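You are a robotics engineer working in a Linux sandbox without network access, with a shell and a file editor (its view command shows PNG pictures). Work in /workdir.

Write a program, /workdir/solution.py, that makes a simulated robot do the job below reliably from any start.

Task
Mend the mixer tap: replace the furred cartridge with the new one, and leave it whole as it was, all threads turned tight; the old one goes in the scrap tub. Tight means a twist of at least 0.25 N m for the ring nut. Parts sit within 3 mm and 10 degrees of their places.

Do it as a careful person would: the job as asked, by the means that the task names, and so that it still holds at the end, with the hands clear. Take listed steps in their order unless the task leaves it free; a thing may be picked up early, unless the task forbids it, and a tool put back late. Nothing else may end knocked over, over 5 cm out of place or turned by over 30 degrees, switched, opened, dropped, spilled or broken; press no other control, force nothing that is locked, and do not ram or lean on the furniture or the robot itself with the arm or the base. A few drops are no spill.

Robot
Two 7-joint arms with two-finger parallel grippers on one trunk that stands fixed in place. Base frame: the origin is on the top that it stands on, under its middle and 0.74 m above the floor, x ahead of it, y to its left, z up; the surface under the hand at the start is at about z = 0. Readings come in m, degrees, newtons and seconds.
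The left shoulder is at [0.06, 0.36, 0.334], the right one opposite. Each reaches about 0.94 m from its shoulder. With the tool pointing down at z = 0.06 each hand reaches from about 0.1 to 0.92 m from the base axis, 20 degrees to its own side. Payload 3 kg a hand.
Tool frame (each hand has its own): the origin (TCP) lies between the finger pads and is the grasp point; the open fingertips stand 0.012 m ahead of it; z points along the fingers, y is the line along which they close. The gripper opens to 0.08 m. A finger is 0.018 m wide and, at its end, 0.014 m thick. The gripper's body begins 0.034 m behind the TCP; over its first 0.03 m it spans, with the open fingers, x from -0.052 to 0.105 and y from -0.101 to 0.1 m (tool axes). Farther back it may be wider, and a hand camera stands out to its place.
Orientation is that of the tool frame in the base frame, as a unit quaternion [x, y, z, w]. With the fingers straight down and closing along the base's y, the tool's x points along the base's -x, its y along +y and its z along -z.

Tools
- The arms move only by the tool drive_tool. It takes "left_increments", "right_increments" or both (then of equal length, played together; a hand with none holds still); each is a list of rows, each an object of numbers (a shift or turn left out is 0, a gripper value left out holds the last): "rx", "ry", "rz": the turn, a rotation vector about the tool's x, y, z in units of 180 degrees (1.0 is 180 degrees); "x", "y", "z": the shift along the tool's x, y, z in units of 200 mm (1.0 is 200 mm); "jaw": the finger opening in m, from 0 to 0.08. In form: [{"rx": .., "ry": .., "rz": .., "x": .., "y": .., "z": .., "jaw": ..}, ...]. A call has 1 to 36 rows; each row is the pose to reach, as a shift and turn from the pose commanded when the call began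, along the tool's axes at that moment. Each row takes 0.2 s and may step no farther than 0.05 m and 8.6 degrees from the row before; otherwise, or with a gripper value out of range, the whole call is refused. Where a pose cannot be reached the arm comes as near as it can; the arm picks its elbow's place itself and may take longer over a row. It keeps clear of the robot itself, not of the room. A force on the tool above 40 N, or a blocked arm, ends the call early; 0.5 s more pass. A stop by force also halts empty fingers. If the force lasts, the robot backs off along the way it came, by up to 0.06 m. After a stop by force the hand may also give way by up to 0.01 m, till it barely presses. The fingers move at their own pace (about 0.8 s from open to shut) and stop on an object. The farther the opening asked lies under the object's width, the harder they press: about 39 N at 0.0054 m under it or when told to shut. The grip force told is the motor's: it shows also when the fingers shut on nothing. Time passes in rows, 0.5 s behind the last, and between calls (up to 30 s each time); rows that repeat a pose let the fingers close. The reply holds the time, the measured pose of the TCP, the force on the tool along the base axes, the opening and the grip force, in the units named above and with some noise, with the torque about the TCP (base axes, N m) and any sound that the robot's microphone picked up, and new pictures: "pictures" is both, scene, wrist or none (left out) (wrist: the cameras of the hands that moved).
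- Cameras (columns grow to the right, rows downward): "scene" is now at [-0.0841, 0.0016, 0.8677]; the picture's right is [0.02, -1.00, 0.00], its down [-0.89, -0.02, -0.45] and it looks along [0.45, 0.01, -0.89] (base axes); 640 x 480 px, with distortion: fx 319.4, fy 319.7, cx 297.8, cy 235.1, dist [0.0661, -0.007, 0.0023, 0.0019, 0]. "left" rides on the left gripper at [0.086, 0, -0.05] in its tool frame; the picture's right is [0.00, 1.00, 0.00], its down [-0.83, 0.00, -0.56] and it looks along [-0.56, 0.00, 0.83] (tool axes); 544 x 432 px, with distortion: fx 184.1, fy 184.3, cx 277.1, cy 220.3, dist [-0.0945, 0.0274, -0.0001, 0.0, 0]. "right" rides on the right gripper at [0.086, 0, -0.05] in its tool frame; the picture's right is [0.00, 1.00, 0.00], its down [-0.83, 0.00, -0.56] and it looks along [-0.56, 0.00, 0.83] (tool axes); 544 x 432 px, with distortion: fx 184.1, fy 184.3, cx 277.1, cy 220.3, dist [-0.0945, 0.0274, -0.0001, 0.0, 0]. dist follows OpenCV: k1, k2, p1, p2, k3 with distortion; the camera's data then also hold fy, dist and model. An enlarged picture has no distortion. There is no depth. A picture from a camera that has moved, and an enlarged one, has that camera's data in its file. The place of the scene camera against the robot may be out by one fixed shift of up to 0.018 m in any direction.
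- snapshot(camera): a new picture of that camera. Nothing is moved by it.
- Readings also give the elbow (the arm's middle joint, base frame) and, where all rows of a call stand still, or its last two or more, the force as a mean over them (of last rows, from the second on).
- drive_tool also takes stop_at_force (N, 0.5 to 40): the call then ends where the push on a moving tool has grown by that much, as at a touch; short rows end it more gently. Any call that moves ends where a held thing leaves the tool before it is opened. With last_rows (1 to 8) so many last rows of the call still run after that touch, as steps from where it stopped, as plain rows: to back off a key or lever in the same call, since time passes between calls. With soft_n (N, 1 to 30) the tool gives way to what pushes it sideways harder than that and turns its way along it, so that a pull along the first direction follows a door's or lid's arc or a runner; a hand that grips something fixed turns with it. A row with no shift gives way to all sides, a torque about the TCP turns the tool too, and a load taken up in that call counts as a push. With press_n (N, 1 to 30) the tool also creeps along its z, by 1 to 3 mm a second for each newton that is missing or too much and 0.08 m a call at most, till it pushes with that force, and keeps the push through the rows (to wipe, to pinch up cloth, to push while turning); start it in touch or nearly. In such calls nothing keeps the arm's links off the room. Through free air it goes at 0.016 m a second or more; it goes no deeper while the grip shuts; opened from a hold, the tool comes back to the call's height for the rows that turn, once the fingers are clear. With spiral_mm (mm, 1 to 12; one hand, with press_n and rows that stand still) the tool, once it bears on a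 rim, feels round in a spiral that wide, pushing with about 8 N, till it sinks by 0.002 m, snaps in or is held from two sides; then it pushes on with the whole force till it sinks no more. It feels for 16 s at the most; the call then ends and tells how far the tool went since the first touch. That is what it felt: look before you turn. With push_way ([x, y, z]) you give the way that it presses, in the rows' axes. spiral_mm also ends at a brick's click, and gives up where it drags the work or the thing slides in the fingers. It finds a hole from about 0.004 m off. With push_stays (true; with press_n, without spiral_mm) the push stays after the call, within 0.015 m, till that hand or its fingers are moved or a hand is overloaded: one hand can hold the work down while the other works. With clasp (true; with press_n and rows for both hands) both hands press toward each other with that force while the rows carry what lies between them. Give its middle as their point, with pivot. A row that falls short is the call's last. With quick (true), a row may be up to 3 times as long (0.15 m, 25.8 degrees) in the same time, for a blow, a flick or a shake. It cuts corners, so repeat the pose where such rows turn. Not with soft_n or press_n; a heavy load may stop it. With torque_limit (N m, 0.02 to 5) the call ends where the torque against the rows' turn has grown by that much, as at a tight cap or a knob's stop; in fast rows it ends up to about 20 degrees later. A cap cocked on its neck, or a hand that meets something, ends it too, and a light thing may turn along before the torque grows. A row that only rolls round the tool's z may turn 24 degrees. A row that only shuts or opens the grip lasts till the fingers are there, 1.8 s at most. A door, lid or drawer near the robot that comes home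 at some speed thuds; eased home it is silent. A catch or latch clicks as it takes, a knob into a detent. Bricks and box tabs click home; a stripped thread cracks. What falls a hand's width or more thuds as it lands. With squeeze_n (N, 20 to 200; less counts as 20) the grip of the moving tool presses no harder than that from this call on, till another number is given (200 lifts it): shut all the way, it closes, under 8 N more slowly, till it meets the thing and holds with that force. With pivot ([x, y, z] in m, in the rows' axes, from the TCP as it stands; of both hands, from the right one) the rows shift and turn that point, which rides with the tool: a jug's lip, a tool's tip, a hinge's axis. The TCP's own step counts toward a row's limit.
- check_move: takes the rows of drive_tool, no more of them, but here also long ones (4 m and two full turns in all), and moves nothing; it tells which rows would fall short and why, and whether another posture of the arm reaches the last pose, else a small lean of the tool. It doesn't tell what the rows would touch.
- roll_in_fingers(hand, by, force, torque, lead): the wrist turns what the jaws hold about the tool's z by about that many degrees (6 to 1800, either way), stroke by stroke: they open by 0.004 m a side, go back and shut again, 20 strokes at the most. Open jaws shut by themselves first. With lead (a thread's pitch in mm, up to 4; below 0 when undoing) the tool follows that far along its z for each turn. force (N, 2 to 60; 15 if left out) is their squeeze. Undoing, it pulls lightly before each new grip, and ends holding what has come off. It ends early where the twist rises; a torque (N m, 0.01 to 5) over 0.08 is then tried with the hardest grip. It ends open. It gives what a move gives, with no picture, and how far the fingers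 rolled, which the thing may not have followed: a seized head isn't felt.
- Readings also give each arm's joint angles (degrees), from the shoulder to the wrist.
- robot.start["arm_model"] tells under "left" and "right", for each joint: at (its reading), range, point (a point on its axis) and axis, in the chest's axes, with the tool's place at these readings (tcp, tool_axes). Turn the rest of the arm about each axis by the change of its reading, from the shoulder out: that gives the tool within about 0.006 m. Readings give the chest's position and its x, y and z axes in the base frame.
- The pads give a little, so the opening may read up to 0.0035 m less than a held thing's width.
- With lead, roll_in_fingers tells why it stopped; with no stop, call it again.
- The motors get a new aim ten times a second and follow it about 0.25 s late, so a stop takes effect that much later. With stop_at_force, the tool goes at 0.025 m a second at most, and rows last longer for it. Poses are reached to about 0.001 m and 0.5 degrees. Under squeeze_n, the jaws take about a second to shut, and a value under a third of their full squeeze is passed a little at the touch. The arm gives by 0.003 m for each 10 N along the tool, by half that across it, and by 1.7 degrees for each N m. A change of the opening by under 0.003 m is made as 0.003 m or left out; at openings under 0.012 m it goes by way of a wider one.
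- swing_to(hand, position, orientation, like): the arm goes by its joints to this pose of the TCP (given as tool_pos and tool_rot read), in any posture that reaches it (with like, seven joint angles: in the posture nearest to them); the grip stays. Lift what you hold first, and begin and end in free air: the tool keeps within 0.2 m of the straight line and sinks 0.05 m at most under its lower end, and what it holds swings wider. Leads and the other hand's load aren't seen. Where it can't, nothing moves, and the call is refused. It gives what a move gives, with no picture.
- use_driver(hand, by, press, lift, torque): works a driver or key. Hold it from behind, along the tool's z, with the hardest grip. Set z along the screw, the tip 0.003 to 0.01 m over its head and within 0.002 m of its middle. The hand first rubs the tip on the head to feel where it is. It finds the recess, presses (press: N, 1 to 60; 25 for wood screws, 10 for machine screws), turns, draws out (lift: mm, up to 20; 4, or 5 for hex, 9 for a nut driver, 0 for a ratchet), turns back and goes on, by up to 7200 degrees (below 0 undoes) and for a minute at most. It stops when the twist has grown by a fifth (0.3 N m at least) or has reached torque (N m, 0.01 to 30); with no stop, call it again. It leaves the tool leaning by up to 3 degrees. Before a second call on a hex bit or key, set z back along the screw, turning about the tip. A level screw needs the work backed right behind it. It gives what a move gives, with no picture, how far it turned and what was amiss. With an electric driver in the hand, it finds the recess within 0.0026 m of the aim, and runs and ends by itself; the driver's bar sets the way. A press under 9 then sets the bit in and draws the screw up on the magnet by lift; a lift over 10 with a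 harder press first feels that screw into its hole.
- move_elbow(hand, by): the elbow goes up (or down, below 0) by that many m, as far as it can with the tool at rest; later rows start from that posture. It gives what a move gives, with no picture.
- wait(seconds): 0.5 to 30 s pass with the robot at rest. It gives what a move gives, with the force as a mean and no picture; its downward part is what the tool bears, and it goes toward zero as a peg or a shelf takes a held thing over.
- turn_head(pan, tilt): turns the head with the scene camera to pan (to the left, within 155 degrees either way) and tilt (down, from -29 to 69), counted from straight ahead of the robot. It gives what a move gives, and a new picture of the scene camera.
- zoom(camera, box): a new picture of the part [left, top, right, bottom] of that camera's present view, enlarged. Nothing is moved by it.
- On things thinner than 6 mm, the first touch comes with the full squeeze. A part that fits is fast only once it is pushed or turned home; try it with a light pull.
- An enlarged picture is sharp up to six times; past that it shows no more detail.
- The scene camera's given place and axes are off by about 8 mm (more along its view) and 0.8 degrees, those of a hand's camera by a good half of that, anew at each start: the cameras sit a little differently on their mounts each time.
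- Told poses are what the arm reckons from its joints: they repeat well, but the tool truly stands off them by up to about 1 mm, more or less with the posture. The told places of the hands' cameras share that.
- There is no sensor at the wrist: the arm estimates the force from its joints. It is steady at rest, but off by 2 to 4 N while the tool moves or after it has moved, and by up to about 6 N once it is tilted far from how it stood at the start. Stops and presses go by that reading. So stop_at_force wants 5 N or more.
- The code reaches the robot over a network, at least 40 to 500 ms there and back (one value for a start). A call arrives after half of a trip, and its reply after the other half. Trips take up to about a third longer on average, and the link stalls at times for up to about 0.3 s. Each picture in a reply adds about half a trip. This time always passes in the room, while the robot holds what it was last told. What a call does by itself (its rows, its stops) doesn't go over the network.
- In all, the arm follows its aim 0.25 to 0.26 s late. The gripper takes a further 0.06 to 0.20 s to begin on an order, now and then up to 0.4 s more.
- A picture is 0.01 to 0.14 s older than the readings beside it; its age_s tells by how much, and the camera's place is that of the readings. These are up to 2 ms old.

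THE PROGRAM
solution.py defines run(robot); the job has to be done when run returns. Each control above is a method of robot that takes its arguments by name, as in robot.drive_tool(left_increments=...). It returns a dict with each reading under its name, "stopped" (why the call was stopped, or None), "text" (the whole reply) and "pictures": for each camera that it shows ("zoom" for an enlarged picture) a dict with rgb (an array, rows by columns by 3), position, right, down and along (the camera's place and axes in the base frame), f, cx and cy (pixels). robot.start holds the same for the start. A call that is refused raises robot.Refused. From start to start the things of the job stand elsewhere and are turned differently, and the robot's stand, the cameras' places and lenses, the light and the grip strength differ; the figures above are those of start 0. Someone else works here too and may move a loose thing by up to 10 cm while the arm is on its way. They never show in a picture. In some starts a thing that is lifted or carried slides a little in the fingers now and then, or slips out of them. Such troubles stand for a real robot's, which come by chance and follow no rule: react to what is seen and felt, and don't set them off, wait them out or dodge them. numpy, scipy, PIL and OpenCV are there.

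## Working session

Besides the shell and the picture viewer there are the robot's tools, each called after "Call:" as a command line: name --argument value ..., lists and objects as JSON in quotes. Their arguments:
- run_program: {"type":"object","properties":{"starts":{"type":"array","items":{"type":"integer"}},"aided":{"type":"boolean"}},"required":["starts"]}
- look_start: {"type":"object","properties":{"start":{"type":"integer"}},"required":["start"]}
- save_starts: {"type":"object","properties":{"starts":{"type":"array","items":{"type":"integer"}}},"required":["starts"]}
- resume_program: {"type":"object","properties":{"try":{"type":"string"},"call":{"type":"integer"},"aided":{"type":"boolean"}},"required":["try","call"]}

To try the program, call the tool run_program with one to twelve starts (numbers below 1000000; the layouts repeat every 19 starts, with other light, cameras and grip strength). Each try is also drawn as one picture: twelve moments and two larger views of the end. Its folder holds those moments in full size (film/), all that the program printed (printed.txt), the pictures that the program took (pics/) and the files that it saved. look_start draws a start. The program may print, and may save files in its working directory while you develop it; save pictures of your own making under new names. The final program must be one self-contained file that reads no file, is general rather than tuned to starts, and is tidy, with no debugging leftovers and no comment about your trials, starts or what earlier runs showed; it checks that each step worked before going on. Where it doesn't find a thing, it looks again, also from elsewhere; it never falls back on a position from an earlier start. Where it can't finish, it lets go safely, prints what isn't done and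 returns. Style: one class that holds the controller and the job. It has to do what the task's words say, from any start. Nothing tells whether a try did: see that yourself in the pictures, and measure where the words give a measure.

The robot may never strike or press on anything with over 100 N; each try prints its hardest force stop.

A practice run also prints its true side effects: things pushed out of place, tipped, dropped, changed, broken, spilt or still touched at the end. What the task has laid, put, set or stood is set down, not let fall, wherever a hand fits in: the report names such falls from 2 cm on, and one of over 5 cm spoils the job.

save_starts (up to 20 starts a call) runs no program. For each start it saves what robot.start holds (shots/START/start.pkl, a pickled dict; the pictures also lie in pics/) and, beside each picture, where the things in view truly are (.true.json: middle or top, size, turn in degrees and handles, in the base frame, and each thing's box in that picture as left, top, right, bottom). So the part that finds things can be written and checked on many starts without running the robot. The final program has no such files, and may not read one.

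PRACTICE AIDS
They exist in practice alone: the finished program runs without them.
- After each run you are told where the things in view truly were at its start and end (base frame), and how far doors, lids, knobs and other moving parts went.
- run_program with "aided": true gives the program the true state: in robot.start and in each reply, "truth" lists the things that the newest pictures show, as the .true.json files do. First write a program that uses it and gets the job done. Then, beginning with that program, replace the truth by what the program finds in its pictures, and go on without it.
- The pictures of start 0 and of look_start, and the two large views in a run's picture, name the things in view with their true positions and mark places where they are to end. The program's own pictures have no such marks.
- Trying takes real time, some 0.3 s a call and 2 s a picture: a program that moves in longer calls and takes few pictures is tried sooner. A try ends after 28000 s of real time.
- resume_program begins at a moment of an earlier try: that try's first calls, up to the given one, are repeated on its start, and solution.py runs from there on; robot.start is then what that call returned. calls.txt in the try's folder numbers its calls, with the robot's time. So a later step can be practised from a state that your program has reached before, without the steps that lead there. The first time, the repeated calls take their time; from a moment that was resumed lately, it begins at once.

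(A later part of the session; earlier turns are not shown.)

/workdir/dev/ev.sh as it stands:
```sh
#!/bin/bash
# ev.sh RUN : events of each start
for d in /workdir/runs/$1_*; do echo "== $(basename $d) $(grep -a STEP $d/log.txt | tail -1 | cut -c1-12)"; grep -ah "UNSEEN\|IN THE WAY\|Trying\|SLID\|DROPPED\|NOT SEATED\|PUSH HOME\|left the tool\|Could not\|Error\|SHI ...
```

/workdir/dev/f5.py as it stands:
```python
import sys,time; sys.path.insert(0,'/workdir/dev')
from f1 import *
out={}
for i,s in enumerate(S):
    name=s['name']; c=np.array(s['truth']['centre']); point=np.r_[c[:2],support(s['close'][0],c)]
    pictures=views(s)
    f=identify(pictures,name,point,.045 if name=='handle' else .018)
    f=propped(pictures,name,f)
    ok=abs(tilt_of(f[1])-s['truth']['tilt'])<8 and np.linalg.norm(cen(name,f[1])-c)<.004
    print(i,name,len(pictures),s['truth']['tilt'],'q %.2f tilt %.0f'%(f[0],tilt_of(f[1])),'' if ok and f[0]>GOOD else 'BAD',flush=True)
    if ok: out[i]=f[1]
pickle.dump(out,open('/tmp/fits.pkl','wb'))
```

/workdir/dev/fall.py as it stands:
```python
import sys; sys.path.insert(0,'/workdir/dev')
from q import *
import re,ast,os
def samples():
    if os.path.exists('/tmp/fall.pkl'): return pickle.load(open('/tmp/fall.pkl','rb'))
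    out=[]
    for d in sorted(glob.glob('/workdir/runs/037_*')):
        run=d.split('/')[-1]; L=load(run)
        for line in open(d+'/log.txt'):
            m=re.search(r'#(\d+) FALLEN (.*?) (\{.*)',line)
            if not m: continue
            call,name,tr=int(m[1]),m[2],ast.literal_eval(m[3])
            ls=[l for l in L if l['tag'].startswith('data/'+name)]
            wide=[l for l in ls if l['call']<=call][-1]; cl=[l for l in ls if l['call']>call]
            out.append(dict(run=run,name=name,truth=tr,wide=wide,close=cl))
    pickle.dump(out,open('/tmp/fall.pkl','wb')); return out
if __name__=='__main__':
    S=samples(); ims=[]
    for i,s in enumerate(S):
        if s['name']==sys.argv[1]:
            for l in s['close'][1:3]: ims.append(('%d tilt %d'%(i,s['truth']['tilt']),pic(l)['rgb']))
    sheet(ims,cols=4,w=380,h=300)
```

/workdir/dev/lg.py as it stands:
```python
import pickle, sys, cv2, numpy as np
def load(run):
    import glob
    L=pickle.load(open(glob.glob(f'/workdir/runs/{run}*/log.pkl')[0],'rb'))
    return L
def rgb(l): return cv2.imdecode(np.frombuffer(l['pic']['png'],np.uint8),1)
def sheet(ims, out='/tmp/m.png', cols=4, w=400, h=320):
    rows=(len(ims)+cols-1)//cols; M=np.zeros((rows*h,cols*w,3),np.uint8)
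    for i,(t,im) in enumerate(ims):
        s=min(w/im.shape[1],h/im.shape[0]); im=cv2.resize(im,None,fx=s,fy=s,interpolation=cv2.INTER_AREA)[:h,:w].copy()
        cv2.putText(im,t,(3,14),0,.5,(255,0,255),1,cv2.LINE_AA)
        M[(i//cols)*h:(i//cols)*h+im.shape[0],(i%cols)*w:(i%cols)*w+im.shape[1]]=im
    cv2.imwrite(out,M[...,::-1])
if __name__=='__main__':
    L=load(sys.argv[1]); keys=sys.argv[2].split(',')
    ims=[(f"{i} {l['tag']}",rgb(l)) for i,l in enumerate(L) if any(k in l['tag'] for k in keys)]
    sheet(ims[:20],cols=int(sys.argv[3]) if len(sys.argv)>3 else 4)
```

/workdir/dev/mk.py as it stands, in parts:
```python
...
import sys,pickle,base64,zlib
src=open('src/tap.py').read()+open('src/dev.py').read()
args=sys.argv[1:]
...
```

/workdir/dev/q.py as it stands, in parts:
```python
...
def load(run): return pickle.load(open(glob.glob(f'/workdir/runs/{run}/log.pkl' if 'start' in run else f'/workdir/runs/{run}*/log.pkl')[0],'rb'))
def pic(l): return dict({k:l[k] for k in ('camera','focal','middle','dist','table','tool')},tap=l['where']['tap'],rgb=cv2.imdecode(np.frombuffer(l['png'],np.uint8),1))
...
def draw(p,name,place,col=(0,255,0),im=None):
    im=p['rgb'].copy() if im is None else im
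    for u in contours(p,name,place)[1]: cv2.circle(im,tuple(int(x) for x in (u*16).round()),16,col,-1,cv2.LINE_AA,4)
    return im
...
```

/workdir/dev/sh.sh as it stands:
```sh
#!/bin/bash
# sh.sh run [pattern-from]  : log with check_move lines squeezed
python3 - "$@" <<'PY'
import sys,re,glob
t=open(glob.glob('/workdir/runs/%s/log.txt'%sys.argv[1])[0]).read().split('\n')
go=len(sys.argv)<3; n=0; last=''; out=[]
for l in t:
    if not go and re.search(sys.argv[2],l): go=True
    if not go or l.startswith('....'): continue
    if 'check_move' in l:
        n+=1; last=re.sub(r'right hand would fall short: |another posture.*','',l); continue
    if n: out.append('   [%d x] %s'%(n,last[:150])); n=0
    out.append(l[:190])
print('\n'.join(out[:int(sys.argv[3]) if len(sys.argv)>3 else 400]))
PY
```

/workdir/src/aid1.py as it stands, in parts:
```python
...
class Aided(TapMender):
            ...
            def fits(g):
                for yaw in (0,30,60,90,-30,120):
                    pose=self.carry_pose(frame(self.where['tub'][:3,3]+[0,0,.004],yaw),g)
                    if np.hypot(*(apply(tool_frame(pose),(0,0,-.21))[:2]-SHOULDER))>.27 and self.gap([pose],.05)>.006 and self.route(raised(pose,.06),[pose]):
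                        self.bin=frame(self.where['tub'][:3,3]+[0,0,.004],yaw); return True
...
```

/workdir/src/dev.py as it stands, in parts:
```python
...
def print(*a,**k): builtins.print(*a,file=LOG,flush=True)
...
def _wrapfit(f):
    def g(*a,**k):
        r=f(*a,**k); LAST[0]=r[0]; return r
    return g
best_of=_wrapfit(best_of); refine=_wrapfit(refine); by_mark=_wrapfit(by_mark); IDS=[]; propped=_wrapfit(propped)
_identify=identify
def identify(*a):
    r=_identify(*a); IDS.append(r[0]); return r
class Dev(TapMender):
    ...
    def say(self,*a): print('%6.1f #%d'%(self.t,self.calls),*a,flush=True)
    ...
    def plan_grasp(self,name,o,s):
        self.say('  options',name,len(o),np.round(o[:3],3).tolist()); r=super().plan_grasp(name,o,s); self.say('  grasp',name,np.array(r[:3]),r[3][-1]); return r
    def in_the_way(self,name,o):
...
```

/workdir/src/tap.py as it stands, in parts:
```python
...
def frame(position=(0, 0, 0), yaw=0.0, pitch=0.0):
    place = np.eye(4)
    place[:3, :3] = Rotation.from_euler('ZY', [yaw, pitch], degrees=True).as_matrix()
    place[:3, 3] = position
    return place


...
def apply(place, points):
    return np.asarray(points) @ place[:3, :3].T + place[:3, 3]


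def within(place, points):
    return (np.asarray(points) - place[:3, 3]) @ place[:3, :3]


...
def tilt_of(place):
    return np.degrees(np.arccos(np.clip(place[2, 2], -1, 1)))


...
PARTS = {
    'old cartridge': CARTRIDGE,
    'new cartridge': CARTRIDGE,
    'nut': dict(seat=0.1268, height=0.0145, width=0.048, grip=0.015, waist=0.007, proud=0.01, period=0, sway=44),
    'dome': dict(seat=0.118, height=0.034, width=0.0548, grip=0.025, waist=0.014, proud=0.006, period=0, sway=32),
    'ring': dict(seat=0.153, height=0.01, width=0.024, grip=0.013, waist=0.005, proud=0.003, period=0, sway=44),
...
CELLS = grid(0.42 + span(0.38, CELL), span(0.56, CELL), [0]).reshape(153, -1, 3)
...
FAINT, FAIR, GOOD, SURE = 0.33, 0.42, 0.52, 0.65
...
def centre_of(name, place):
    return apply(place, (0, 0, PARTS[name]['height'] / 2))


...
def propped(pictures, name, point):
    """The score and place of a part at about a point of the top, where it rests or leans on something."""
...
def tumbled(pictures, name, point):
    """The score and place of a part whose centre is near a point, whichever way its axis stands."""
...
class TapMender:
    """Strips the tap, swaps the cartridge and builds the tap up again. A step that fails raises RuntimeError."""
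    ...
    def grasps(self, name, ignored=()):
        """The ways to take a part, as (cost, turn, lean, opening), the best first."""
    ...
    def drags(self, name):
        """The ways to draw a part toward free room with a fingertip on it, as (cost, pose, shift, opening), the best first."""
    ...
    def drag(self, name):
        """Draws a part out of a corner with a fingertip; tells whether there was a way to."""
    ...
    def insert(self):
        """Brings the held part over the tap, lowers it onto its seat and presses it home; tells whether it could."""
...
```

```bash
cd /workdir; python - <<'E'
s=open('dev/f5.py').read()
s=s.replace("""    f=identify(pictures,name,point,.045 if name=='handle' else .018)
    f=propped(pictures,name,f)
""","""    if name=='handle': point=np.r_[centre_of(name,identify(pictures[:1],name,point,.045)[1])[:2],point[2]]
    t0=time.time(); f=propped(pictures,name,point); t0=time.time()-t0
""").replace("'' if ok and f[0]>GOOD else 'BAD',flush=True)","'%.1fs'%t0,'' if ok and f[0]>GOOD else 'BAD',flush=True)").replace("/tmp/fits.pkl","/tmp/fits2.pkl")
open('dev/f5.py','w').write(s)
s=open('src/dev.py').read()
s=s.replace("r=super().plan_grasp(name,o,s); self.say('  grasp',name,np.array(r[:3]),r[3][-1]); return r","r=super().plan_grasp(name,o,s); self.say('  grasp',name,*((np.array(r[:3]),r[3][-1]) if r else ['NO PLAN'])); return r\n    def drag(self,name):\n        o=self.drags(name); self.say('  DRAG',name,len(o),[(round(c,3),p,s,j) for c,p,s,j in o[:2]]); r=super().drag(name); self.say('  dragged',r,self.at); return r")
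s=s.replace("propped=_wrapfit(propped)","propped=_wrapfit(propped)\n_tumbled=tumbled\ndef tumbled(*a):\n    r=_tumbled(*a); print('  TUMBLED',a[1],a[2],'q %.2f'%r[0],r[1][:3,3],'tilt %.0f'%tilt_of(r[1])); return r")
open('src/dev.py','w').write(s)
s=open('dev/ev.sh').read().replace('UNSEEN\\|','UNSEEN\\|DRAG\\|TUMBLED\\|')
open('dev/ev.sh','w').write(s)
E
cat dev/f1.py; timeout 570 python dev/f5.py
```

```text
import sys,time; sys.path.insert(0,'/workdir/dev')
from fall import *
S=samples()
def support(l,c):
    w=l['where']
    if (abs(within(w['tap'],c)[:2])<(.05,.065)).all(): return .035
    if (abs(within(w['tub'],c)[:2])<.058).all(): return .004
    return 0.
def cen(name,P): return apply(P,OFF.get(name,(0,0,PARTS[name]['height']/2)))
def views(s):
    ls=s['close'][1:]; name=s['name']
    same=[l for l in ls[1:] if name in l['truth'] and np.allclose(l['truth'][name]['centre'],s['truth']['centre'],atol=.0015)]
    def free(l):
        m=TapMender.__new__(TapMender); m.where={k:v for k,v in l['where'].items() if k!=name}; m.held=None
        W=pic(s['wide']); W['camera']=l['camera']
        return m.in_view(W,np.array([s['truth']['centre']]))[0]
    same=[l for l in same if free(l)]
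    return [pic(l) for l in [ls[0]]+(same[:1] or [l for l in s['close'][:1] if free(l)])]
if __name__=='__main__':
  for i,s in enumerate(S):
    name=s['name']
    if len(sys.argv)>1 and name not in sys.argv[1]: continue
    c=np.array(s['truth']['centre'])
    point=np.r_[c[:2],support(s['close'][0],c)]
    pictures=views(s)
    shifts=grid(span(.018 if name!='handle' else .045,.003),span(.018 if name!='handle' else .045,.003),[0]); t=time.time()
    fits=[search(pictures,name,places,shifts,LEVEL) for places in rests(name,point)]
    N=[np.mean([len(contours(p,name,P)[0]) for p in pictures]) for q,P in fits]
    E=[(q-.3)*n for (q,P),n in zip(fits,N)]
    b=fits[int(np.argmax(E))]
    print(i,name,len(pictures),'main',np.round([tone_fit(p,name,b[1])[0][0] for p in pictures],2),'true',s['truth']['tilt'],'|',' '.join('%d:%.2f/%d/%d'%(tilt_of(P),q,n,e) for (q,P),n,e in zip(fits,N,E)),'| err',((cen(name,b[1])-c)*1000).round(0),'OK' if abs(tilt_of(b[1])-s['truth']['tilt'])<8 and np.linalg.norm(cen(name,b[1])-c)<.004 and b[0]>GOOD else 'BAD','%.1fs'%(time.time()-t))
0 handle 2 91 q 0.33 tilt 90 14.3s BAD
1 adapter 2 90 q 0.75 tilt 90 0.8s 
2 ring 2 0 q 0.88 tilt 0 0.6s 
3 dome 2 0 q 0.68 tilt 0 0.8s 
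4 new cartridge 2 0 q 0.75 tilt 0 2.0s 
5 handle 2 178 q 0.67 tilt 178 4.6s 
6 adapter 1 90 q 0.83 tilt 90 0.4s 
7 ring 2 90 q 0.70 tilt 90 0.6s 
8 handle 2 90 q 0.62 tilt 90 14.7s 
9 adapter 2 0 q 0.61 tilt 0 4.2s 
10 ring 2 90 q 0.85 tilt 90 0.6s 
11 dome 2 0 q 0.73 tilt 0 0.9s 
12 nut 2 0 q 0.89 tilt 0 0.7s 
13 old cartridge 2 0 q 0.71 tilt 0 2.2s 
14 new cartridge 2 0 q 0.68 tilt 0 2.3s 
15 handle 2 0 q 0.73 tilt 0 5.4s 
16 adapter 2 90 q 0.73 tilt 90 0.8s 
17 ring 2 0 q 0.82 tilt 0 0.6s 
18 dome 2 0 q 0.65 tilt 0 0.9s 
19 old cartridge 1 46 q 0.66 tilt 38 6.8s BAD
20 handle 2 90 q 0.55 tilt 90 17.7s 
21 adapter 2 90 q 0.58 tilt 90 5.2s 
22 ring 2 0 q 0.88 tilt 0 0.6s 
23 dome 2 0 q 0.65 tilt 0 1.1s 
24 nut 2 90 q 0.79 tilt 90 1.1s 
25 old cartridge 2 90 q 0.73 tilt 90 2.5s 
26 new cartridge 2 0 q 0.73 tilt 0 2.4s 
27 handle 2 0 q 0.71 tilt 0 5.5s 
28 adapter 2 180 q 0.85 tilt 180 1.0s 
29 ring 2 180 q 0.76 tilt 180 0.7s 
30 nut 2 180 q 0.81 tilt 180 0.9s 
31 old cartridge 2 90 q 0.82 tilt 90 2.3s 
32 new cartridge 2 85 q 0.77 tilt 83 12.3s 
33 handle 2 0 q 0.68 tilt 0 5.8s 
34 ring 2 0 q 0.89 tilt 0 0.7s 
35 dome 2 90 q 0.82 tilt 90 1.0s 
36 nut 1 17 q 0.70 tilt 15 2.2s 
37 old cartridge 2 0 q 0.72 tilt 0 2.5s 
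38 new cartridge 2 0 q 0.68 tilt 0 2.3s 
39 handle 2 0 q 0.75 tilt 0 5.4s 
40 adapter 2 90 q 0.78 tilt 90 1.0s 
41 ring 2 180 q 0.77 tilt 180 0.7s 
42 dome 2 0 q 0.73 tilt 0 1.1s 
43 nut 2 180 q 0.77 tilt 180 0.9s 
44 old cartridge 1 71 q 0.84 tilt 70 6.6s 
45 new cartridge 2 0 q 0.72 tilt 0 2.6s 
46 handle 2 22 q 0.72 tilt 22 5.8s 
47 adapter 2 90 q 0.67 tilt 90 5.1s 
48 ring 2 0 q 0.88 tilt 0 0.6s 
49 dome 2 90 q 0.62 tilt 90 4.7s 
50 nut 2 0 q 0.91 tilt 0 0.9s 
51 old cartridge 2 0 q 0.73 tilt 0 2.1s 
52 handle 2 0 q 0.76 tilt 0 5.3s 
53 adapter 2 90 q 0.67 tilt 90 4.6s 
54 ring 2 90 q 0.83 tilt 90 0.7s 
55 dome 2 180 q 0.68 tilt 180 1.0s 
56 nut 2 0 q 0.89 tilt 0 0.9s 
57 old cartridge 2 90 q 0.99 tilt 90 2.3s 
58 new cartridge 2 90 q 0.75 tilt 90 2.1s 
```

```bash
cd /workdir; for s in 210 218 220 213; do echo == $s; dev/ev.sh 040 200 | awk "/040_start$s/{f=1;next} /^==/{f=0} f" | head -14; done; dev/ev.sh 039 200 | awk "/039_start201/{f=1;next} /^==/{f=0} f" | head
```

```text
== 210
 121.2 #100   DROPPED ('adapter', 'set_down') [ 0.394  -0.2967  0.0678 25.9025  0.0994]
Trying again: the adapter slipped out of the fingers.
 166.8 #140   SLID 1.3 [0.  0.3 1.3] [0.  1.7 0. ]
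 209.5 #177   SLID 1.4 [-6.7  0.1  8.1] [-0.  8. -0.]
Trying again: the dome is no longer where it was.
 920.1 #626   POSTURE True drive_tool [136.5, 27.3, -100.4, 167.1, 58.4, 32.6, -18.0] ['insert']
 924.6 #630   DROPPED ('adapter', 'insert') [ 0.3523 -0.2231  0.1107 -0.9011  0.1085]
Trying again: the adapter slipped out of the fingers.
 942.7 #647   IN THE WAY old cartridge of adapter
 979.1 #677   POSTURE False drive_tool [38.3, -18.6, -68.7, 166.3, -41.1, 27.0, 8.8] ['pick', 'park', 'set_down']
 983.0 #680   POSTURE True drive_tool [103.7, 1.2, -68.1, 161.4, 3.6, 18.3, -51.3] ['pick', 'inspect']
 989.5 #684   POSTURE False drive_tool [69.0, -8.2, -52.2, 169.4, -23.2, 16.8, 94.6] ['pick']
1004.6 #693   SHIFTED tub ((0.308, -0.241, 0.02), 26.0) ((0.303, -0.257, 0.02), 35.0)
1006.3 #695   SHIFTED tub ((0.303, -0.257, 0.02), 35.0) ((0.303, -0.256, 0.031), 35.0)
== 218
 531.5 #310   DROPPED ('new cartridge', 'insert') [ 0.355   0.0998  0.2047  0.0212 -0.1341]
Trying again: the new cartridge slipped out of the fingers.
Trying again: the new cartridge is nowhere to be seen.
Trying again: the new cartridge is nowhere to be seen.
Trying again: the new cartridge is nowhere to be seen.
Trying again: the new cartridge is nowhere to be seen.
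 920.4 #600   POSTURE True drive_tool [104.2, -1.8, -48.8, 121.5, -10.8, 59.9, -86.3] []
 922.7 #601   POSTURE False drive_tool [93.7, 40.1, -39.8, 71.5, 5.0, 76.9, -87.2] []
Trying again: the new cartridge is nowhere to be seen.
Trying again: the new cartridge is nowhere to be seen.
Trying again: the new cartridge is nowhere to be seen.
Could not fit the new cartridge: the new cartridge is nowhere to be seen. Not done: fit the new cartridge, fit the nut, fit the dome, fit the ring, fit the adapter, fit the handle, draw the hand clear
== 220
  88.1 #73   DROPPED ('handle', 'set_down') [ 0.4106 -0.0806  0.1084  0.3489  0.0003]
Trying again: the handle slipped out of the fingers.
 145.8 #95   IN THE WAY new cartridge of handle
 225.5 #153   SLID 0.6 [-0.1 -0.3  0.1] [-0.   0.5  1.4]
 262.7 #183   SLID 0.5 [-0.2  0.1  0.4] [0.4 0.8 1.4]
 375.8 #239   POSTURE True drive_tool [-56.3, -22.4, 111.2, 124.6, 27.6, 50.7, 37.6] ['pick']
 639.3 #404   DROPPED ('nut', 'set_down') [  0.3026   0.0427   0.1983 117.5943   0.146 ]
Trying again: the nut slipped out of the fingers.
 664.6 #427   POSTURE False drive_tool [49.2, 54.5, 56.0, 54.0, -54.2, 104.8, -37.0] []
 674.5 #437   POSTURE True drive_tool [-71.4, 60.6, 135.7, 155.4, -47.9, 96.7, -28.4] []
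Trying again: the nut is nowhere to be seen.
 717.3 #475   POSTURE False drive_tool [50.8, 51.9, 50.6, 55.0, -49.7, 102.9, -37.8] []
 726.9 #485   POSTURE True drive_tool [-75.9, 58.0, 138.6, 156.1, -45.8, 93.6, -31.3] []
Trying again: the nut is nowhere to be seen.
== 213
 185.7 #133   POSTURE True drive_tool [-48.8, -12.8, 109.5, 141.1, 20.6, 36.3, 44.3] ['pick']
 191.9 #138   POSTURE False drive_tool [-24.1, -3.6, 83.5, 140.5, 5.5, 39.9, 55.0] ['pick']
Trying again: the arm was stopped on its way: stopped in row 18 (right hand): the arm was blocked (arm near the robot's body); the commanded pose is now the measured one.
 229.4 #160   POSTURE True drive_tool [-52.5, -19.0, 114.4, 140.4, 30.6, 35.4, 37.7] ['pick']
 235.6 #164   POSTURE False drive_tool [-21.3, -11.4, 80.8, 139.6, 16.4, 43.5, 47.6] ['pick']
 259.8 #177   POSTURE True drive_tool [-42.7, -9.5, 102.8, 140.8, 15.2, 38.0, 48.4] ['pick']
 429.9 #265   POSTURE False drive_tool [-30.6, -46.1, 86.1, 135.7, 54.1, 62.7, 20.9] ['pick']
 540.2 #342   SLID 1.2 [0.4 0.1 1.5] [-0.   0.6  3.9]
 605.5 #385   SHIFTED tub ((0.318, -0.135, 0.02), -79.0) ((0.319, -0.137, 0.02), -79.0)
 607.5 #386   DROPPED ('nut', 'insert') [ 0.332  -0.0297  0.2008  4.739   0.3704]
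Trying again: the nut slipped out of the fingers.
 851.0 #508   SHIFTED tub ((0.319, -0.137, 0.02), -79.0) ((0.319, -0.137, 0.02), -80.0)
 852.8 #509   DROPPED ('dome', 'insert') [ 0.3371 -0.0236  0.2115 16.7512 -0.0956]
Trying again: the dome slipped out of the fingers.
 161.6 #99       drive_tool stopped in row 19 : the held thing left the tool; the commanded pose is now the measured one z 0.061 F [0.1, 2.4, 1.4] w 0.0
Trying again: the adapter slipped out of the fingers.
 477.9 #251       drive_tool stopped in row 4 : the held thing left the tool; the commanded pose is now the measured one z 0.167 F [0.7, 3.1, 3.1] w 0.0088
Trying again: the old cartridge slipped out of the fingers.
Trying again: the ring is no longer where it was.
 993.0 #521   SLID 1.1 [ 1.2 -0.2  0.2] [-0.   0.6  0. ]
1114.9 #594   SLID 0.7 [-0.8  0.   1.2] [-0.   3.5 -0. ]
1169.1 #629   SLID 3.9 [-0.6 -0.   4.2] [0. 1. 0.]
1289.3 #707   SLID 0.8 [-2.7 -0.1  2.6] [-0.   0.1  0. ]
1319.8 #727   NOT SEATED adapter 
```

```bash
cd /workdir; dev/sh.sh 040_start218 DROPPED 30 | cut -c1-260; echo; grep -n "" runs/040_start220/log.txt | grep -a -A14 DROPPED | cut -c1-260 | tail -34
```

```text
 531.5 #310   DROPPED ('new cartridge', 'insert') [ 0.355   0.0998  0.2047  0.0212 -0.1341]
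Trying again: the new cartridge slipped out of the fingers.
 545.4 #320   on tap? new cartridge NOT SEEN q 0.23 {'name': 'new cartridge', 'centre': [0.376, 0.105, 0.157], 'size': [0.035, 0.037, 0.079], 'yaw': -84.0, 'tilt': 68, 'foot_top_z': [0.121, 
 550.7 #325   sift new cartridge [[0.435, 0.12]] [0.21] -> []
 557.2 #330   sift new cartridge [[0.43, 0.105]] [0.28] -> []
   [8 x]  557.2 #338       check_move row 30, 31 (row 30: the arm is stretched; short by 0.02 m and 1.0 degrees; no clear posture reaches the last pose from he
 567.5 #343   sift new cartridge [[0.44, 0.0]] [0.25] -> []
 574.0 #348   sift new cartridge [[0.31, 0.145]] [0.07] -> []
 582.1 #352   sift new cartridge [] [] -> []
 587.1 #359   sift new cartridge [[0.42, 0.095], [0.42, 0.065], [0.39, 0.24]] [0.09 0.09 0.19] -> []
 597.9 #363   sift new cartridge [] [] -> []
 603.2 #367   sift new cartridge [] [] -> []
 608.4 #371   sift new cartridge [[0.371, -0.254]] [0.21] -> []
Trying again: the new cartridge is nowhere to be seen.
 623.3 #380   on tap? new cartridge NOT SEEN q 0.23 {'name': 'new cartridge', 'centre': [0.376, 0.105, 0.157], 'size': [0.035, 0.037, 0.079], 'yaw': -84.0, 'tilt': 68, 'foot_top_z': [0.121, 
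 628.6 #385   sift new cartridge [[0.43, 0.12]] [0.24] -> []
 635.3 #390   sift new cartridge [[0.43, 0.1]] [0.37] -> [([0.365, 0.114, 0.017], 90)]
 644.1 #394   inspect new cartridge [0.4026 0.1268 0.035 ] [0.09] NOT SEEN q 0.09 {'name': 'new cartridge', 'centre': [0.376, 0.105, 0.157], 'size': [0.035, 0.037, 0.079], 'yaw': -84.0, 'til
   [4 x]  644.1 #398       check_move row 30, 31 (row 30: the arm is stretched; short by 0.02 m and 1.0 degrees; no clear posture reaches the last pose from he
 651.5 #403   sift new cartridge [[0.435, 0.0]] [0.27] -> []
 658.1 #408   sift new cartridge [[0.31, 0.15]] [0.09] -> []
 666.2 #412   sift new cartridge [] [] -> []
 671.2 #418   sift new cartridge [[0.425, 0.11], [0.385, 0.24]] [0.1 0.2] -> []
 682.5 #424   sift new cartridge [] [] -> []
 690.2 #430   sift new cartridge [] [] -> []
 698.1 #436   sift new cartridge [[0.371, -0.257]] [0.22] -> []
Trying again: the new cartridge is nowhere to be seen.
 712.9 #445   on tap? new cartridge NOT SEEN q 0.22 {'name': 'new cartridge', 'centre': [0.376, 0.105, 0.157], 'size': [0.035, 0.037, 0.079], 'yaw': -84.0, 'tilt': 68, 'foot_top_z': [0.121, 
 718.2 #450   sift new cartridge [[0.435, 0.12]] [0.24] -> []
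 724.9 #455   sift new cartridge [[0.43, 0.105]] [0.37] -> [([0.367, 0.112, 0.017], 90)]

16:  88.1 #73   DROPPED ('handle', 'set_down') [ 0.4106 -0.0806  0.1084  0.3489  0.0003]
17:Trying again: the handle slipped out of the fingers.
18:  95.2 #82   sift handle [[0.285, -0.035], [0.36, -0.235], [0.425, 0.1]] [0.62 0.37 0.39] -> [([0.298, -0.037, 0.032], 178), ([0.352, 0.122, 0.023], 90), ([0.324, -0.188, 0.027], 90)]
19: 137.3 #91   inspect handle [ 0.2977 -0.0376  0.    ] [0.7  0.67] q 0.67 at [ 0.2988 -0.0385  0.0317] yaw -162.9 tilt 178.0 | err [ 1.4 -0.4 -0. ] yaw 0 tilt 178
20: 145.8 #95   inspect handle [ 0.2983 -0.0386  0.    ] [] q 0.70 at [ 0.2986 -0.0384  0.0317] yaw -162.5 tilt 178.0 | err [ 1.2 -0.6 -0. ] yaw 1 tilt 178
21: 145.8 #95   IN THE WAY new cartridge of handle
22: 151.5 #101   inspect new cartridge [ 0.2305 -0.0341  0.    ] [] q 0.80 at [ 0.2303 -0.0319  0.    ] yaw 25.3 tilt 0.0 | err [ 0.1 -0.5 -0.5] yaw -1 tilt 0
23: 151.5 #101   options new cartridge 134 [[62.464, 0.0, 0.0, 0.049], [67.464, 15.0, 0.0, 0.049], [72.464, -30.0, 0.0, 0.049]]
24: 151.5 #102   grasp new cartridge [0.    0.    0.049] [ 0.2303 -0.0319  0.119  25.304  -0.    ]
25: 162.7 #108   look new cartridge q 0.80 at [ 0.2302 -0.0318  0.0004] yaw 25.9 tilt 0.0 | err [ 0.  -0.4 -0.1] yaw -0 tilt 0
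26: 174.2 #117   hold new cartridge q 0.73 seen-grasp [-0.4 -0.1  0.5] pitch 0.2  err [ 0.1  0.5 -0.1] yaw -0 tilt 0
27: 186.3 #126   hold new cartridge q 0.79 seen-grasp [-1.2 -0.1  0.4] pitch 0.7  err [-0.2  0.1 -0.2] yaw -1 tilt 0
28: 191.8 #128       drive_tool stopped in row 9 : force z 0.0587 F [-0.5, 0.4, 0.8] w 0.0238
29: 191.8 #128   descend True over 0.3 side [0.5 0.2] [ 0.58   -0.275   0.0584  0.3285 -0.1372]
30: 195.3 #131   look new cartridge q 0.81 at [ 0.5806 -0.2749  0.    ] yaw 0.3 tilt 0.1 | err [ 0.3  0.  -0.5] yaw -1 tilt 0
--
94: 639.3 #404   DROPPED ('nut', 'set_down') [  0.3026   0.0427   0.1983 117.5943   0.146 ]
95:Trying again: the nut slipped out of the fingers.
96: 646.0 #410   sift nut [] [] -> []
97: 649.2 #414   sift nut [] [] -> []
98: 654.9 #420   sift nut [] [] -> []
99: 659.0 #425   sift nut [[0.355, -0.235]] [0.02] -> []
100: 664.6 #427   POSTURE False drive_tool [49.2, 54.5, 56.0, 54.0, -54.2, 104.8, -37.0] []
101: 665.7 #429   sift nut [] [] -> []
102: 665.7 #430       check_move right hand would fall short: row 5, 6, 7 (row 5: the arm is stretched; short by 0.017 m and 1.0 degrees; no clear posture reaches the last pose from here; it does with the tool turned by [13.0, -25.0, z 0.3125 F [-1.4, -1.4, -0
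103: 665.7 #431       check_move right hand would fall short: row 30, 31 (row 30: the arm is stretched; short by 0.016 m and 1.0 degrees; no clear posture reaches the last pose from here; it does with the tool turned by [13.0, -25.0, z 0.3125 F [-1.4, -1.4, -0
104: 669.5 #435   sift nut [] [] -> []
105: 674.5 #437   POSTURE True drive_tool [-71.4, 60.6, 135.7, 155.4, -47.9, 96.7, -28.4] []
106: 678.0 #441   sift nut [] [] -> []
107: 684.8 #448   sift nut [[0.355, -0.245]] [0.06] -> []
108: 691.9 #454   sift nut [[0.347, -0.233]] [0.04] -> []
```

```bash
cd /workdir; cat > dev/t1.py <<'E'
import sys,time; sys.path.insert(0,'/workdir/dev')
from q import *
for run,name,a,b in (('040_start218','new cartridge',312,322),('040_start220','nut',405,470)):
    L=[l for l in load(run) if a<=l['call']<=b and name in l['truth'] and (l['dist'] is None or run.endswith('220'))]
    print(run,[(l['call'],l['tag']) for l in L], L[0]['truth'][name], L[0]['where']['tap'][:3,3])
    if run.endswith('218'):
        P=[pic(l) for l in L[:2]]; t=time.time()
        q,T=tumbled(P,name,apply(L[0]['where']['tap'],(0,0,.16)))
        print(q,centre_of(name,T),tilt_of(T),time.time()-t)
        sheet([(str(i),draw(p,name,T)) for i,p in enumerate(P)],cols=2,w=640,h=510)
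# false positives
L=[l for l in load('040_start220') if l['dist'] is None and 'find_on_tap' in l['tag'] or 'pick/look' in l['tag']]
print([(l['call'],l['tag'],l['on_tap']) for l in L])
for run in ('040_start212','039_start200'):
  L=[l for l in load(run) if 'find_on_tap' in l['tag']]
  for i in range(0,len(L)-1,2):
    P=[pic(l) for l in L[i:i+2]]; on=L[i]['on_tap']+list(L[i]['lost'])
    out=[]
    for name in PARTS:
        if name in on or name=='old cartridge': continue
        t=time.time(); q,T=tumbled(P,name,apply(L[i]['where']['tap'],(0,0,.16))); out.append('%s %.2f (%.0fs)'%(name,q,time.time()-t))
    print(run,on[-1:],out,flush=True)
E
timeout 570 python dev/t1.py
```

```text
040_start218 [(316, 'find_on_tap'), (320, 'find_on_tap')] {'name': 'new cartridge', 'centre': [0.376, 0.105, 0.157], 'size': [0.035, 0.037, 0.079], 'yaw': -84.0, 'tilt': 68, 'foot_top_z': [0.121, 0.192]} [0.3552 0.0998 0.    ]
0.7827015722468884 [0.3773 0.1046 0.1551] 67.62984355362845 34.79769968986511
040_start220 [(410, 'watch'), (414, 'watch'), (420, 'watch'), (424, 'watch'), (425, 'sift'), (429, 'watch'), (435, 'watch'), (441, 'watch'), (447, 'watch'), (448, 'sift'), (454, 'sift'), (459, 'watch'), (463, 'watch'), (469, 'watch')] {'name': 'ring nut', 'centre': [0.348, 0.055, 0.064], 'size': [0.049, 0.049, 0.014], 'yaw': -29.0, 'tilt': 118, 'foot_top_z': [0.03, 0.099]} [0.3552 0.1    0.    ]
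[(60, 'pick/look', ['old cartridge', 'nut', 'dome', 'ring', 'adapter', 'handle']), (108, 'pick/pick/look', ['old cartridge', 'nut', 'dome', 'ring', 'adapter']), (140, 'pick/look', ['old cartridge', 'nut', 'dome', 'ring', 'adapter']), (172, 'pick/look', ['old cartridge', 'nut', 'dome', 'ring', 'adapter']), (210, 'pick/look', ['old cartridge', 'nut', 'dome', 'ring', 'adapter']), (243, 'pick/look', ['old cartridge', 'nut', 'dome', 'ring', 'adapter']), (271, 'pick/look', ['old cartridge', 'nut', 'dome', 'ring']), (296, 'pick/look', ['old cartridge', 'nut', 'dome']), (320, 'pick/look', ['old cartridge', 'nut'])]
040_start212 ['nut'] ['new cartridge 0.21 (35s)', 'dome 0.22 (18s)', 'ring 0.14 (14s)', 'adapter 0.29 (18s)', 'handle 0.28 (26s)']
040_start212 ['new cartridge'] ['nut 0.49 (15s)', 'dome 0.25 (16s)', 'ring 0.12 (13s)', 'adapter 0.24 (17s)', 'handle 0.30 (23s)']
040_start212 ['new cartridge'] ['nut 0.45 (14s)', 'dome 0.26 (16s)', 'ring 0.10 (13s)', 'adapter 0.36 (17s)', 'handle 0.36 (23s)']
040_start212 ['nut'] ['dome 0.25 (16s)', 'ring 0.14 (13s)', 'adapter 0.37 (17s)', 'handle 0.26 (23s)']
040_start212 ['dome'] ['ring 0.14 (12s)', 'adapter 0.41 (15s)', 'handle 0.36 (21s)']
040_start212 ['ring'] ['adapter 0.40 (17s)', 'handle 0.36 (24s)']
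040_start212 ['adapter'] ['handle 0.31 (23s)']
040_start212 ['handle'] []
```

```bash
cd /workdir; pgrep -fa "dev/t1.py" ; cat > dev/t2.py <<'E'
import sys,time; sys.path.insert(0,'/workdir/dev')
from q import *
def mender(l):
    m=TapMender.__new__(TapMender); m.held=None; m.on_tap=list(l['on_tap']); m.tried=[]; m.where={k:v.copy() for k,v in l['where'].items()}
    m.bare=np.unpackbits(l['bare'])[:CELLS.shape[0]*CELLS.shape[1]].reshape(CELLS.shape[:2]).astype(bool); return m
if __name__=='__main__':
  for run,name,call in (('039_start201','adapter',9999),('040_start210','adapter',690),('040_start213','dome',9999)):
    L=[l for l in load(run) if name in l['where'] and l['call']<=call and name not in l['on_tap'] and l['where'][name][2,3]<.06]
    if not L: print(run,'none'); continue
    l=L[-1]; m=mender(l); P=m.where[name]
    print(run,l['call'],l['tag'],name,centre_of(name,P),'tilt %.0f'%tilt_of(P),'in tap',within(m.where['tap'],centre_of(name,P)),'in tub',within(m.where['tub'],centre_of(name,P)))
    t=time.time(); G=m.grasps(name); print('  grasps',len(G),np.round(G[:3],3).tolist(),'%.1fs'%(time.time()-t))
    t=time.time(); D=m.drags(name); print('  drags',len(D),'%.1fs'%(time.time()-t))
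    for d in D[:9:3]: print('    ',d)
    if D:
        m.where[name]=frame(D[0][2])@P; G=m.grasps(name); print('  after: grasps',len(G),np.round(G[:3],3).tolist())
E
timeout 500 python dev/t2.py
```

```text
039_start201 694 pick/look adapter [ 0.5277 -0.1978  0.0091] tilt 4 in tap [ 0.1703 -0.2994  0.0091] in tub [0.1699 0.0799 0.0091]
  grasps 8 [[11.38, 0.0, 0.0, 0.039], [51.38, 0.0, 0.0, 0.023], [64.047, 0.0, 15.0, 0.039]] 0.0s
  drags 313 2.4s
     (np.float64(-0.19447590270764767), array([ 0.5277, -0.1978,  0.0297, 30.    , -0.    ]), array([ 0.03 , -0.052,  0.   ]), np.float64(0.0))
     (np.float64(-0.18947590270764766), array([ 0.5229, -0.2006,  0.0316, 30.    , 15.    ]), array([ 0.03 , -0.052,  0.   ]), np.float64(0.0))
     (np.float64(-0.18947590270764766), array([  0.5249,  -0.1929,   0.0316, -60.    ,  15.    ]), array([ 0.03 , -0.052,  0.   ]), np.float64(0.0))
  after: grasps 18 [[10.519, 0.0, 0.0, 0.039], [44.385, 0.0, 15.0, 0.039], [45.194, -90.0, 0.0, 0.04]]
040_start210 686 pick/look adapter [ 0.3546 -0.2328  0.0114] tilt 90 in tap [-0.0007 -0.2828  0.0114] in tub [ 0.0464 -0.0111  0.0114]
  grasps 0 [] 0.2s
  drags 6 1.8s
     (np.float64(-0.04648277453509479), array([ 0.3498, -0.2355,  0.0328, 30.    , 15.    ]), array([-0.052, -0.03 ,  0.   ]), np.float64(0.0))
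     (np.float64(-0.04146503880204355), array([ 0.3498, -0.2355,  0.0328, 30.    , 15.    ]), array([-0.03,  0.  ,  0.  ]), np.float64(0.0))
  after: grasps 9 [[639.711, 0.0, 15.0, 0.039], [679.711, 0.0, 15.0, 0.023], [752.211, 15.0, 15.0, 0.042]]
040_start213 495 pick/look dome [ 0.4888 -0.3663  0.017 ] tilt 0 in tap [ 0.1837 -0.4162  0.017 ] in tub [ 0.1301 -0.252   0.017 ]
  grasps 104 [[18.871, 0.0, 0.0, 0.08], [23.875, -15.0, 0.0, 0.08], [28.875, -30.0, 0.0, 0.08]] 0.2s
  drags 368 3.1s
     (np.float64(-0.1606751672257227), array([ 0.4888, -0.3663,  0.0461,  0.    , -0.    ]), array([0.06, 0.  , 0.  ]), np.float64(0.0))
     (np.float64(-0.1606751672257227), array([ 0.4888, -0.3663,  0.0461, 90.    , -0.    ]), array([0.06, 0.  , 0.  ]), np.float64(0.0))
     (np.float64(-0.1606751672257227), array([  0.4888,  -0.3663,   0.0461, 180.    ,  -0.    ]), array([0.06, 0.  , 0.  ]), np.float64(0.0))
  after: grasps 78 [[33.976, 0.0, 0.0, 0.08], [38.967, 15.0, 0.0, 0.08], [38.98, -15.0, 0.0, 0.08]]
```

```bash
cd /workdir; python dev/mk.py src/drop.py; python -c "
import ast;ast.parse(open('solution.py').read())"
```

```text
(no output)
```

Call:
run_program --starts '[210,211,215,217,218,220,221,213]' --aided true

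```text
start 210: the program ran to its end; ended at 1084 s after 760 calls; force stops 0; side effects: none; picture: runs/041_start210/film.png
truly, at the start (base frame, m): new cartridge middle [0.273, -0.073, 0.04], turned 28.0 degrees; dome cover middle [0.355, 0.05, 0.135], turned -90.0 degrees; mixer handle middle [0.318, 0.05, 0.174], turned -90.0 degrees; scrap tub top [0.308, -0.241, 0.004], turned 26.0 degrees; leaflet middle [0.567, -0.037, 0.133], turned -96.0 degrees
truly, at the end (base frame, m): new cartridge middle [0.354, 0.05, 0.134], turned -90.0 degrees; hot stop ring middle [0.356, 0.05, 0.158], turned -88.0 degrees; stem adapter middle [0.335, -0.286, 0.012], turned 121.0 degrees; dome cover middle [0.355, 0.05, 0.135], turned -31.0 degrees; mixer handle middle [0.333, 0.25, 0.018], turned -90.0 degrees; furred cartridge middle [0.303, -0.245, 0.044], turned -65.0 degrees; scrap tub top [0.307, -0.241, 0.004], turned 26.0 degrees; scrap tub middle [0.307, -0.241, 0.02], turned 26.0 degrees; leaflet middle [0.567, -0.037, 0.133], turned -96.0 degrees
Could not fit the adapter: the fingers cannot get at the adapter. Not done: fit the adapter, fit the handle, leave the old cartridge in the tub, draw the hand clear.

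start 211: the program ran to its end; ended at 691 s after 632 calls; force stops 0; side effects: none; picture: runs/041_start211/film.png
truly, at the start (base frame, m): new cartridge middle [0.14, -0.027, 0.04], turned 134.0 degrees; dome cover middle [0.255, 0.2, 0.135], turned -90.0 degrees; mixer handle middle [0.218, 0.2, 0.174], turned -90.0 degrees; scrap tub top [0.18, -0.174, 0.004], turned -57.0 degrees; leaflet middle [0.476, 0.27, 0.133], turned -80.0 degrees
truly, at the end (base frame, m): 
Could not take off the adapter: the adapter slipped out of the fingers. Not done: take off the adapter, take off the ring, take off the dome, take off the nut, scrap the old cartridge, fit the new car

start 215: the program ran to its end; ended at 1332 s after 914 calls; force stops 0; side effects: none; picture: runs/041_start215/film.png
truly, at the start (base frame, m): new cartridge middle [0.112, 0.016, 0.04], turned 35.0 degrees; dome cover middle [0.355, 0.1, 0.135], turned -90.0 degrees; mixer handle middle [0.318, 0.1, 0.174], turned -90.0 degrees; scrap tub top [0.409, -0.103, 0.004], turned -74.0 degrees; leaflet middle [0.638, 0.114, 0.133], turned -91.0 degrees
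truly, at the end (base frame, m): dome cover middle [0.355, 0.1, 0.135], turned -91.0 degrees; mixer handle middle [0.318, 0.1, 0.174], turned -91.0 degrees; furred cartridge middle [0.39, -0.137, 0.022], turned 152.0 degrees; scrap tub top [0.407, -0.101, 0.004], turned -74.0 degrees; leaflet middle [0.639, 0.114, 0.133], turned -91.0 degrees; scrap tub middle [0.407, -0.101, 0.02], turned -74.0 degrees
The tap is whole again with the new cartridge in it, and the old one is in the tub.

start 217: the program ran to its end; ended at 1053 s after 623 calls; force stops 1, the hardest at 42 N; side effects: none; picture: runs/041_start217/film.png
truly, at the start (base frame, m): new cartridge middle [0.358, -0.125, 0.04], turned -113.0 degrees; dome cover middle [0.355, 0.1, 0.135], turned -90.0 degrees; mixer handle middle [0.318, 0.1, 0.174], turned -90.0 degrees; scrap tub top [0.213, -0.113, 0.004], turned -74.0 degrees; leaflet middle [0.64, 0.04, 0.133], turned -84.0 degrees
truly, at the end (base frame, m): new cartridge middle [0.354, 0.1, 0.134], turned -89.0 degrees; dome cover middle [0.355, 0.1, 0.135], turned -91.0 degrees; mixer handle middle [0.318, 0.1, 0.174], turned -89.0 degrees; furred cartridge middle [0.217, -0.109, 0.044], turned -36.0 degrees; scrap tub top [0.213, -0.113, 0.004], turned -74.0 degrees; leaflet middle [0.64, 0.04, 0.133], turned -84.0 degrees; scrap tub middle [0.213, -0.113, 0.02], turned -74.0 degrees
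The tap is whole again with the new cartridge in it, and the old one is in the tub.

start 218: the program ran to its end; ended at 1376 s after 774 calls; force stops 0; side effects: none; picture: runs/041_start218/film.png
truly, at the start (base frame, m): new cartridge middle [0.266, 0.037, 0.04], turned 164.0 degrees; dome cover middle [0.355, 0.1, 0.135], turned -90.0 degrees; mixer handle middle [0.318, 0.1, 0.174], turned -90.0 degrees; scrap tub top [0.369, -0.256, 0.004], turned -64.0 degrees; leaflet middle [0.556, 0.093, 0.133], turned -78.0 degrees
truly, at the end (base frame, m): dome cover middle [0.355, 0.1, 0.135], turned -42.0 degrees; mixer handle middle [0.318, 0.1, 0.174], turned -90.0 degrees; furred cartridge middle [0.372, -0.258, 0.044], turned -73.0 degrees; scrap tub top [0.369, -0.256, 0.004], turned -64.0 degrees; leaflet middle [0.556, 0.093, 0.133], turned -78.0 degrees
The tap is whole again with the new cartridge in it, and the old one is in the tub.

start 220: the program ran to its end; ended at 1078 s after 717 calls; force stops 0; side effects: none; picture: runs/041_start220/film.png
truly, at the start (base frame, m): new cartridge middle [0.229, -0.035, 0.04], turned -63.0 degrees; dome cover middle [0.355, 0.1, 0.135], turned -90.0 degrees; mixer handle middle [0.318, 0.1, 0.174], turned -90.0 degrees; scrap tub top [0.346, -0.23, 0.004], turned -105.0 degrees; leaflet middle [0.617, 0.112, 0.133], turned -87.0 degrees; scrap tub middle [0.346, -0.23, 0.02], turned -105.0 degrees
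truly, at the end (base frame, m): new cartridge middle [0.354, 0.1, 0.134], turned -90.0 degrees; dome cover middle [0.355, 0.1, 0.135], turned -89.0 degrees; mixer handle middle [0.318, 0.099, 0.174], turned -89.0 degrees; furred cartridge middle [0.348, -0.236, 0.044], turned -68.0 degrees; scrap tub top [0.346, -0.23, 0.004], turned -105.0 degrees; leaflet middle [0.617, 0.112, 0.133], turned -87.0 degrees; scrap tub middle [0.346, -0.23, 0.02], turned -105.0 degrees
The tap is whole again with the new cartridge in it, and the old one is in the tub.

start 221: the program ran to its end; ended at 1139 s after 835 calls; force stops 0; side effects: none; picture: runs/041_start221/film.png
truly, at the start (base frame, m): new cartridge middle [0.391, 0.034, 0.04], turned -160.0 degrees; dome cover middle [0.305, 0.15, 0.135], turned -90.0 degrees; mixer handle middle [0.268, 0.15, 0.174], turned -90.0 degrees; scrap tub top [0.273, -0.126, 0.004], turned 32.0 degrees; leaflet middle [0.58, 0.042, 0.133], turned -97.0 degrees
truly, at the end (base frame, m): new cartridge middle [0.304, 0.15, 0.134], turned -91.0 degrees; dome cover middle [0.305, 0.15, 0.135], turned -169.0 degrees; mixer handle middle [0.268, 0.151, 0.174], turned -91.0 degrees; furred cartridge middle [0.275, -0.125, 0.044], turned -42.0 degrees; scrap tub top [0.273, -0.126, 0.004], turned 32.0 degrees; leaflet middle [0.58, 0.042, 0.133], turned -97.0 degrees; scrap tub middle [0.273, -0.126, 0.02], turned 32.0 degrees
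The tap is whole again with the new cartridge in it, and the old one is in the tub.

start 213: the program ran to its end; ended at 926 s after 668 calls; force stops 0; side effects: none; picture: runs/041_start213/film.png
truly, at the start (base frame, m): new cartridge middle [0.173, -0.158, 0.04], turned 153.0 degrees; dome cover middle [0.305, 0.05, 0.135], turned -90.0 degrees; mixer handle middle [0.268, 0.05, 0.174], turned -90.0 degrees; scrap tub top [0.318, -0.135, 0.004], turned -79.0 degrees; leaflet middle [0.516, -0.035, 0.133], turned -89.0 degrees
truly, at the end (base frame, m): new cartridge middle [0.304, 0.05, 0.135], turned -88.0 degrees; hot stop ring middle [0.355, -0.455, 0.005], turned -90.0 degrees; stem adapter middle [0.415, -0.411, 0.008], turned -90.0 degrees; ring nut middle [0.491, -0.471, 0.007], turned 45.0 degrees; dome cover middle [0.491, -0.365, 0.017], turned 0.0 degrees; mixer handle middle [0.337, -0.354, 0.018], turned -60.0 degrees; furred cartridge middle [0.319, -0.143, 0.044], turned -50.0 degrees; scrap tub top [0.318, -0.142, 0.004], turned -79.0 degrees; scrap tub middle [0.318, -0.142, 0.02], turned -79.0 degrees; leaflet middle [0.516, -0.035, 0.133], turned -89.0 degrees
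Could not fit the nut: the nut does not go onto its seat. Not done: fit the nut, fit the dome, fit the ring, fit the adapter, fit the handle, leave the old cartridge in the tub, draw the hand clear.
```

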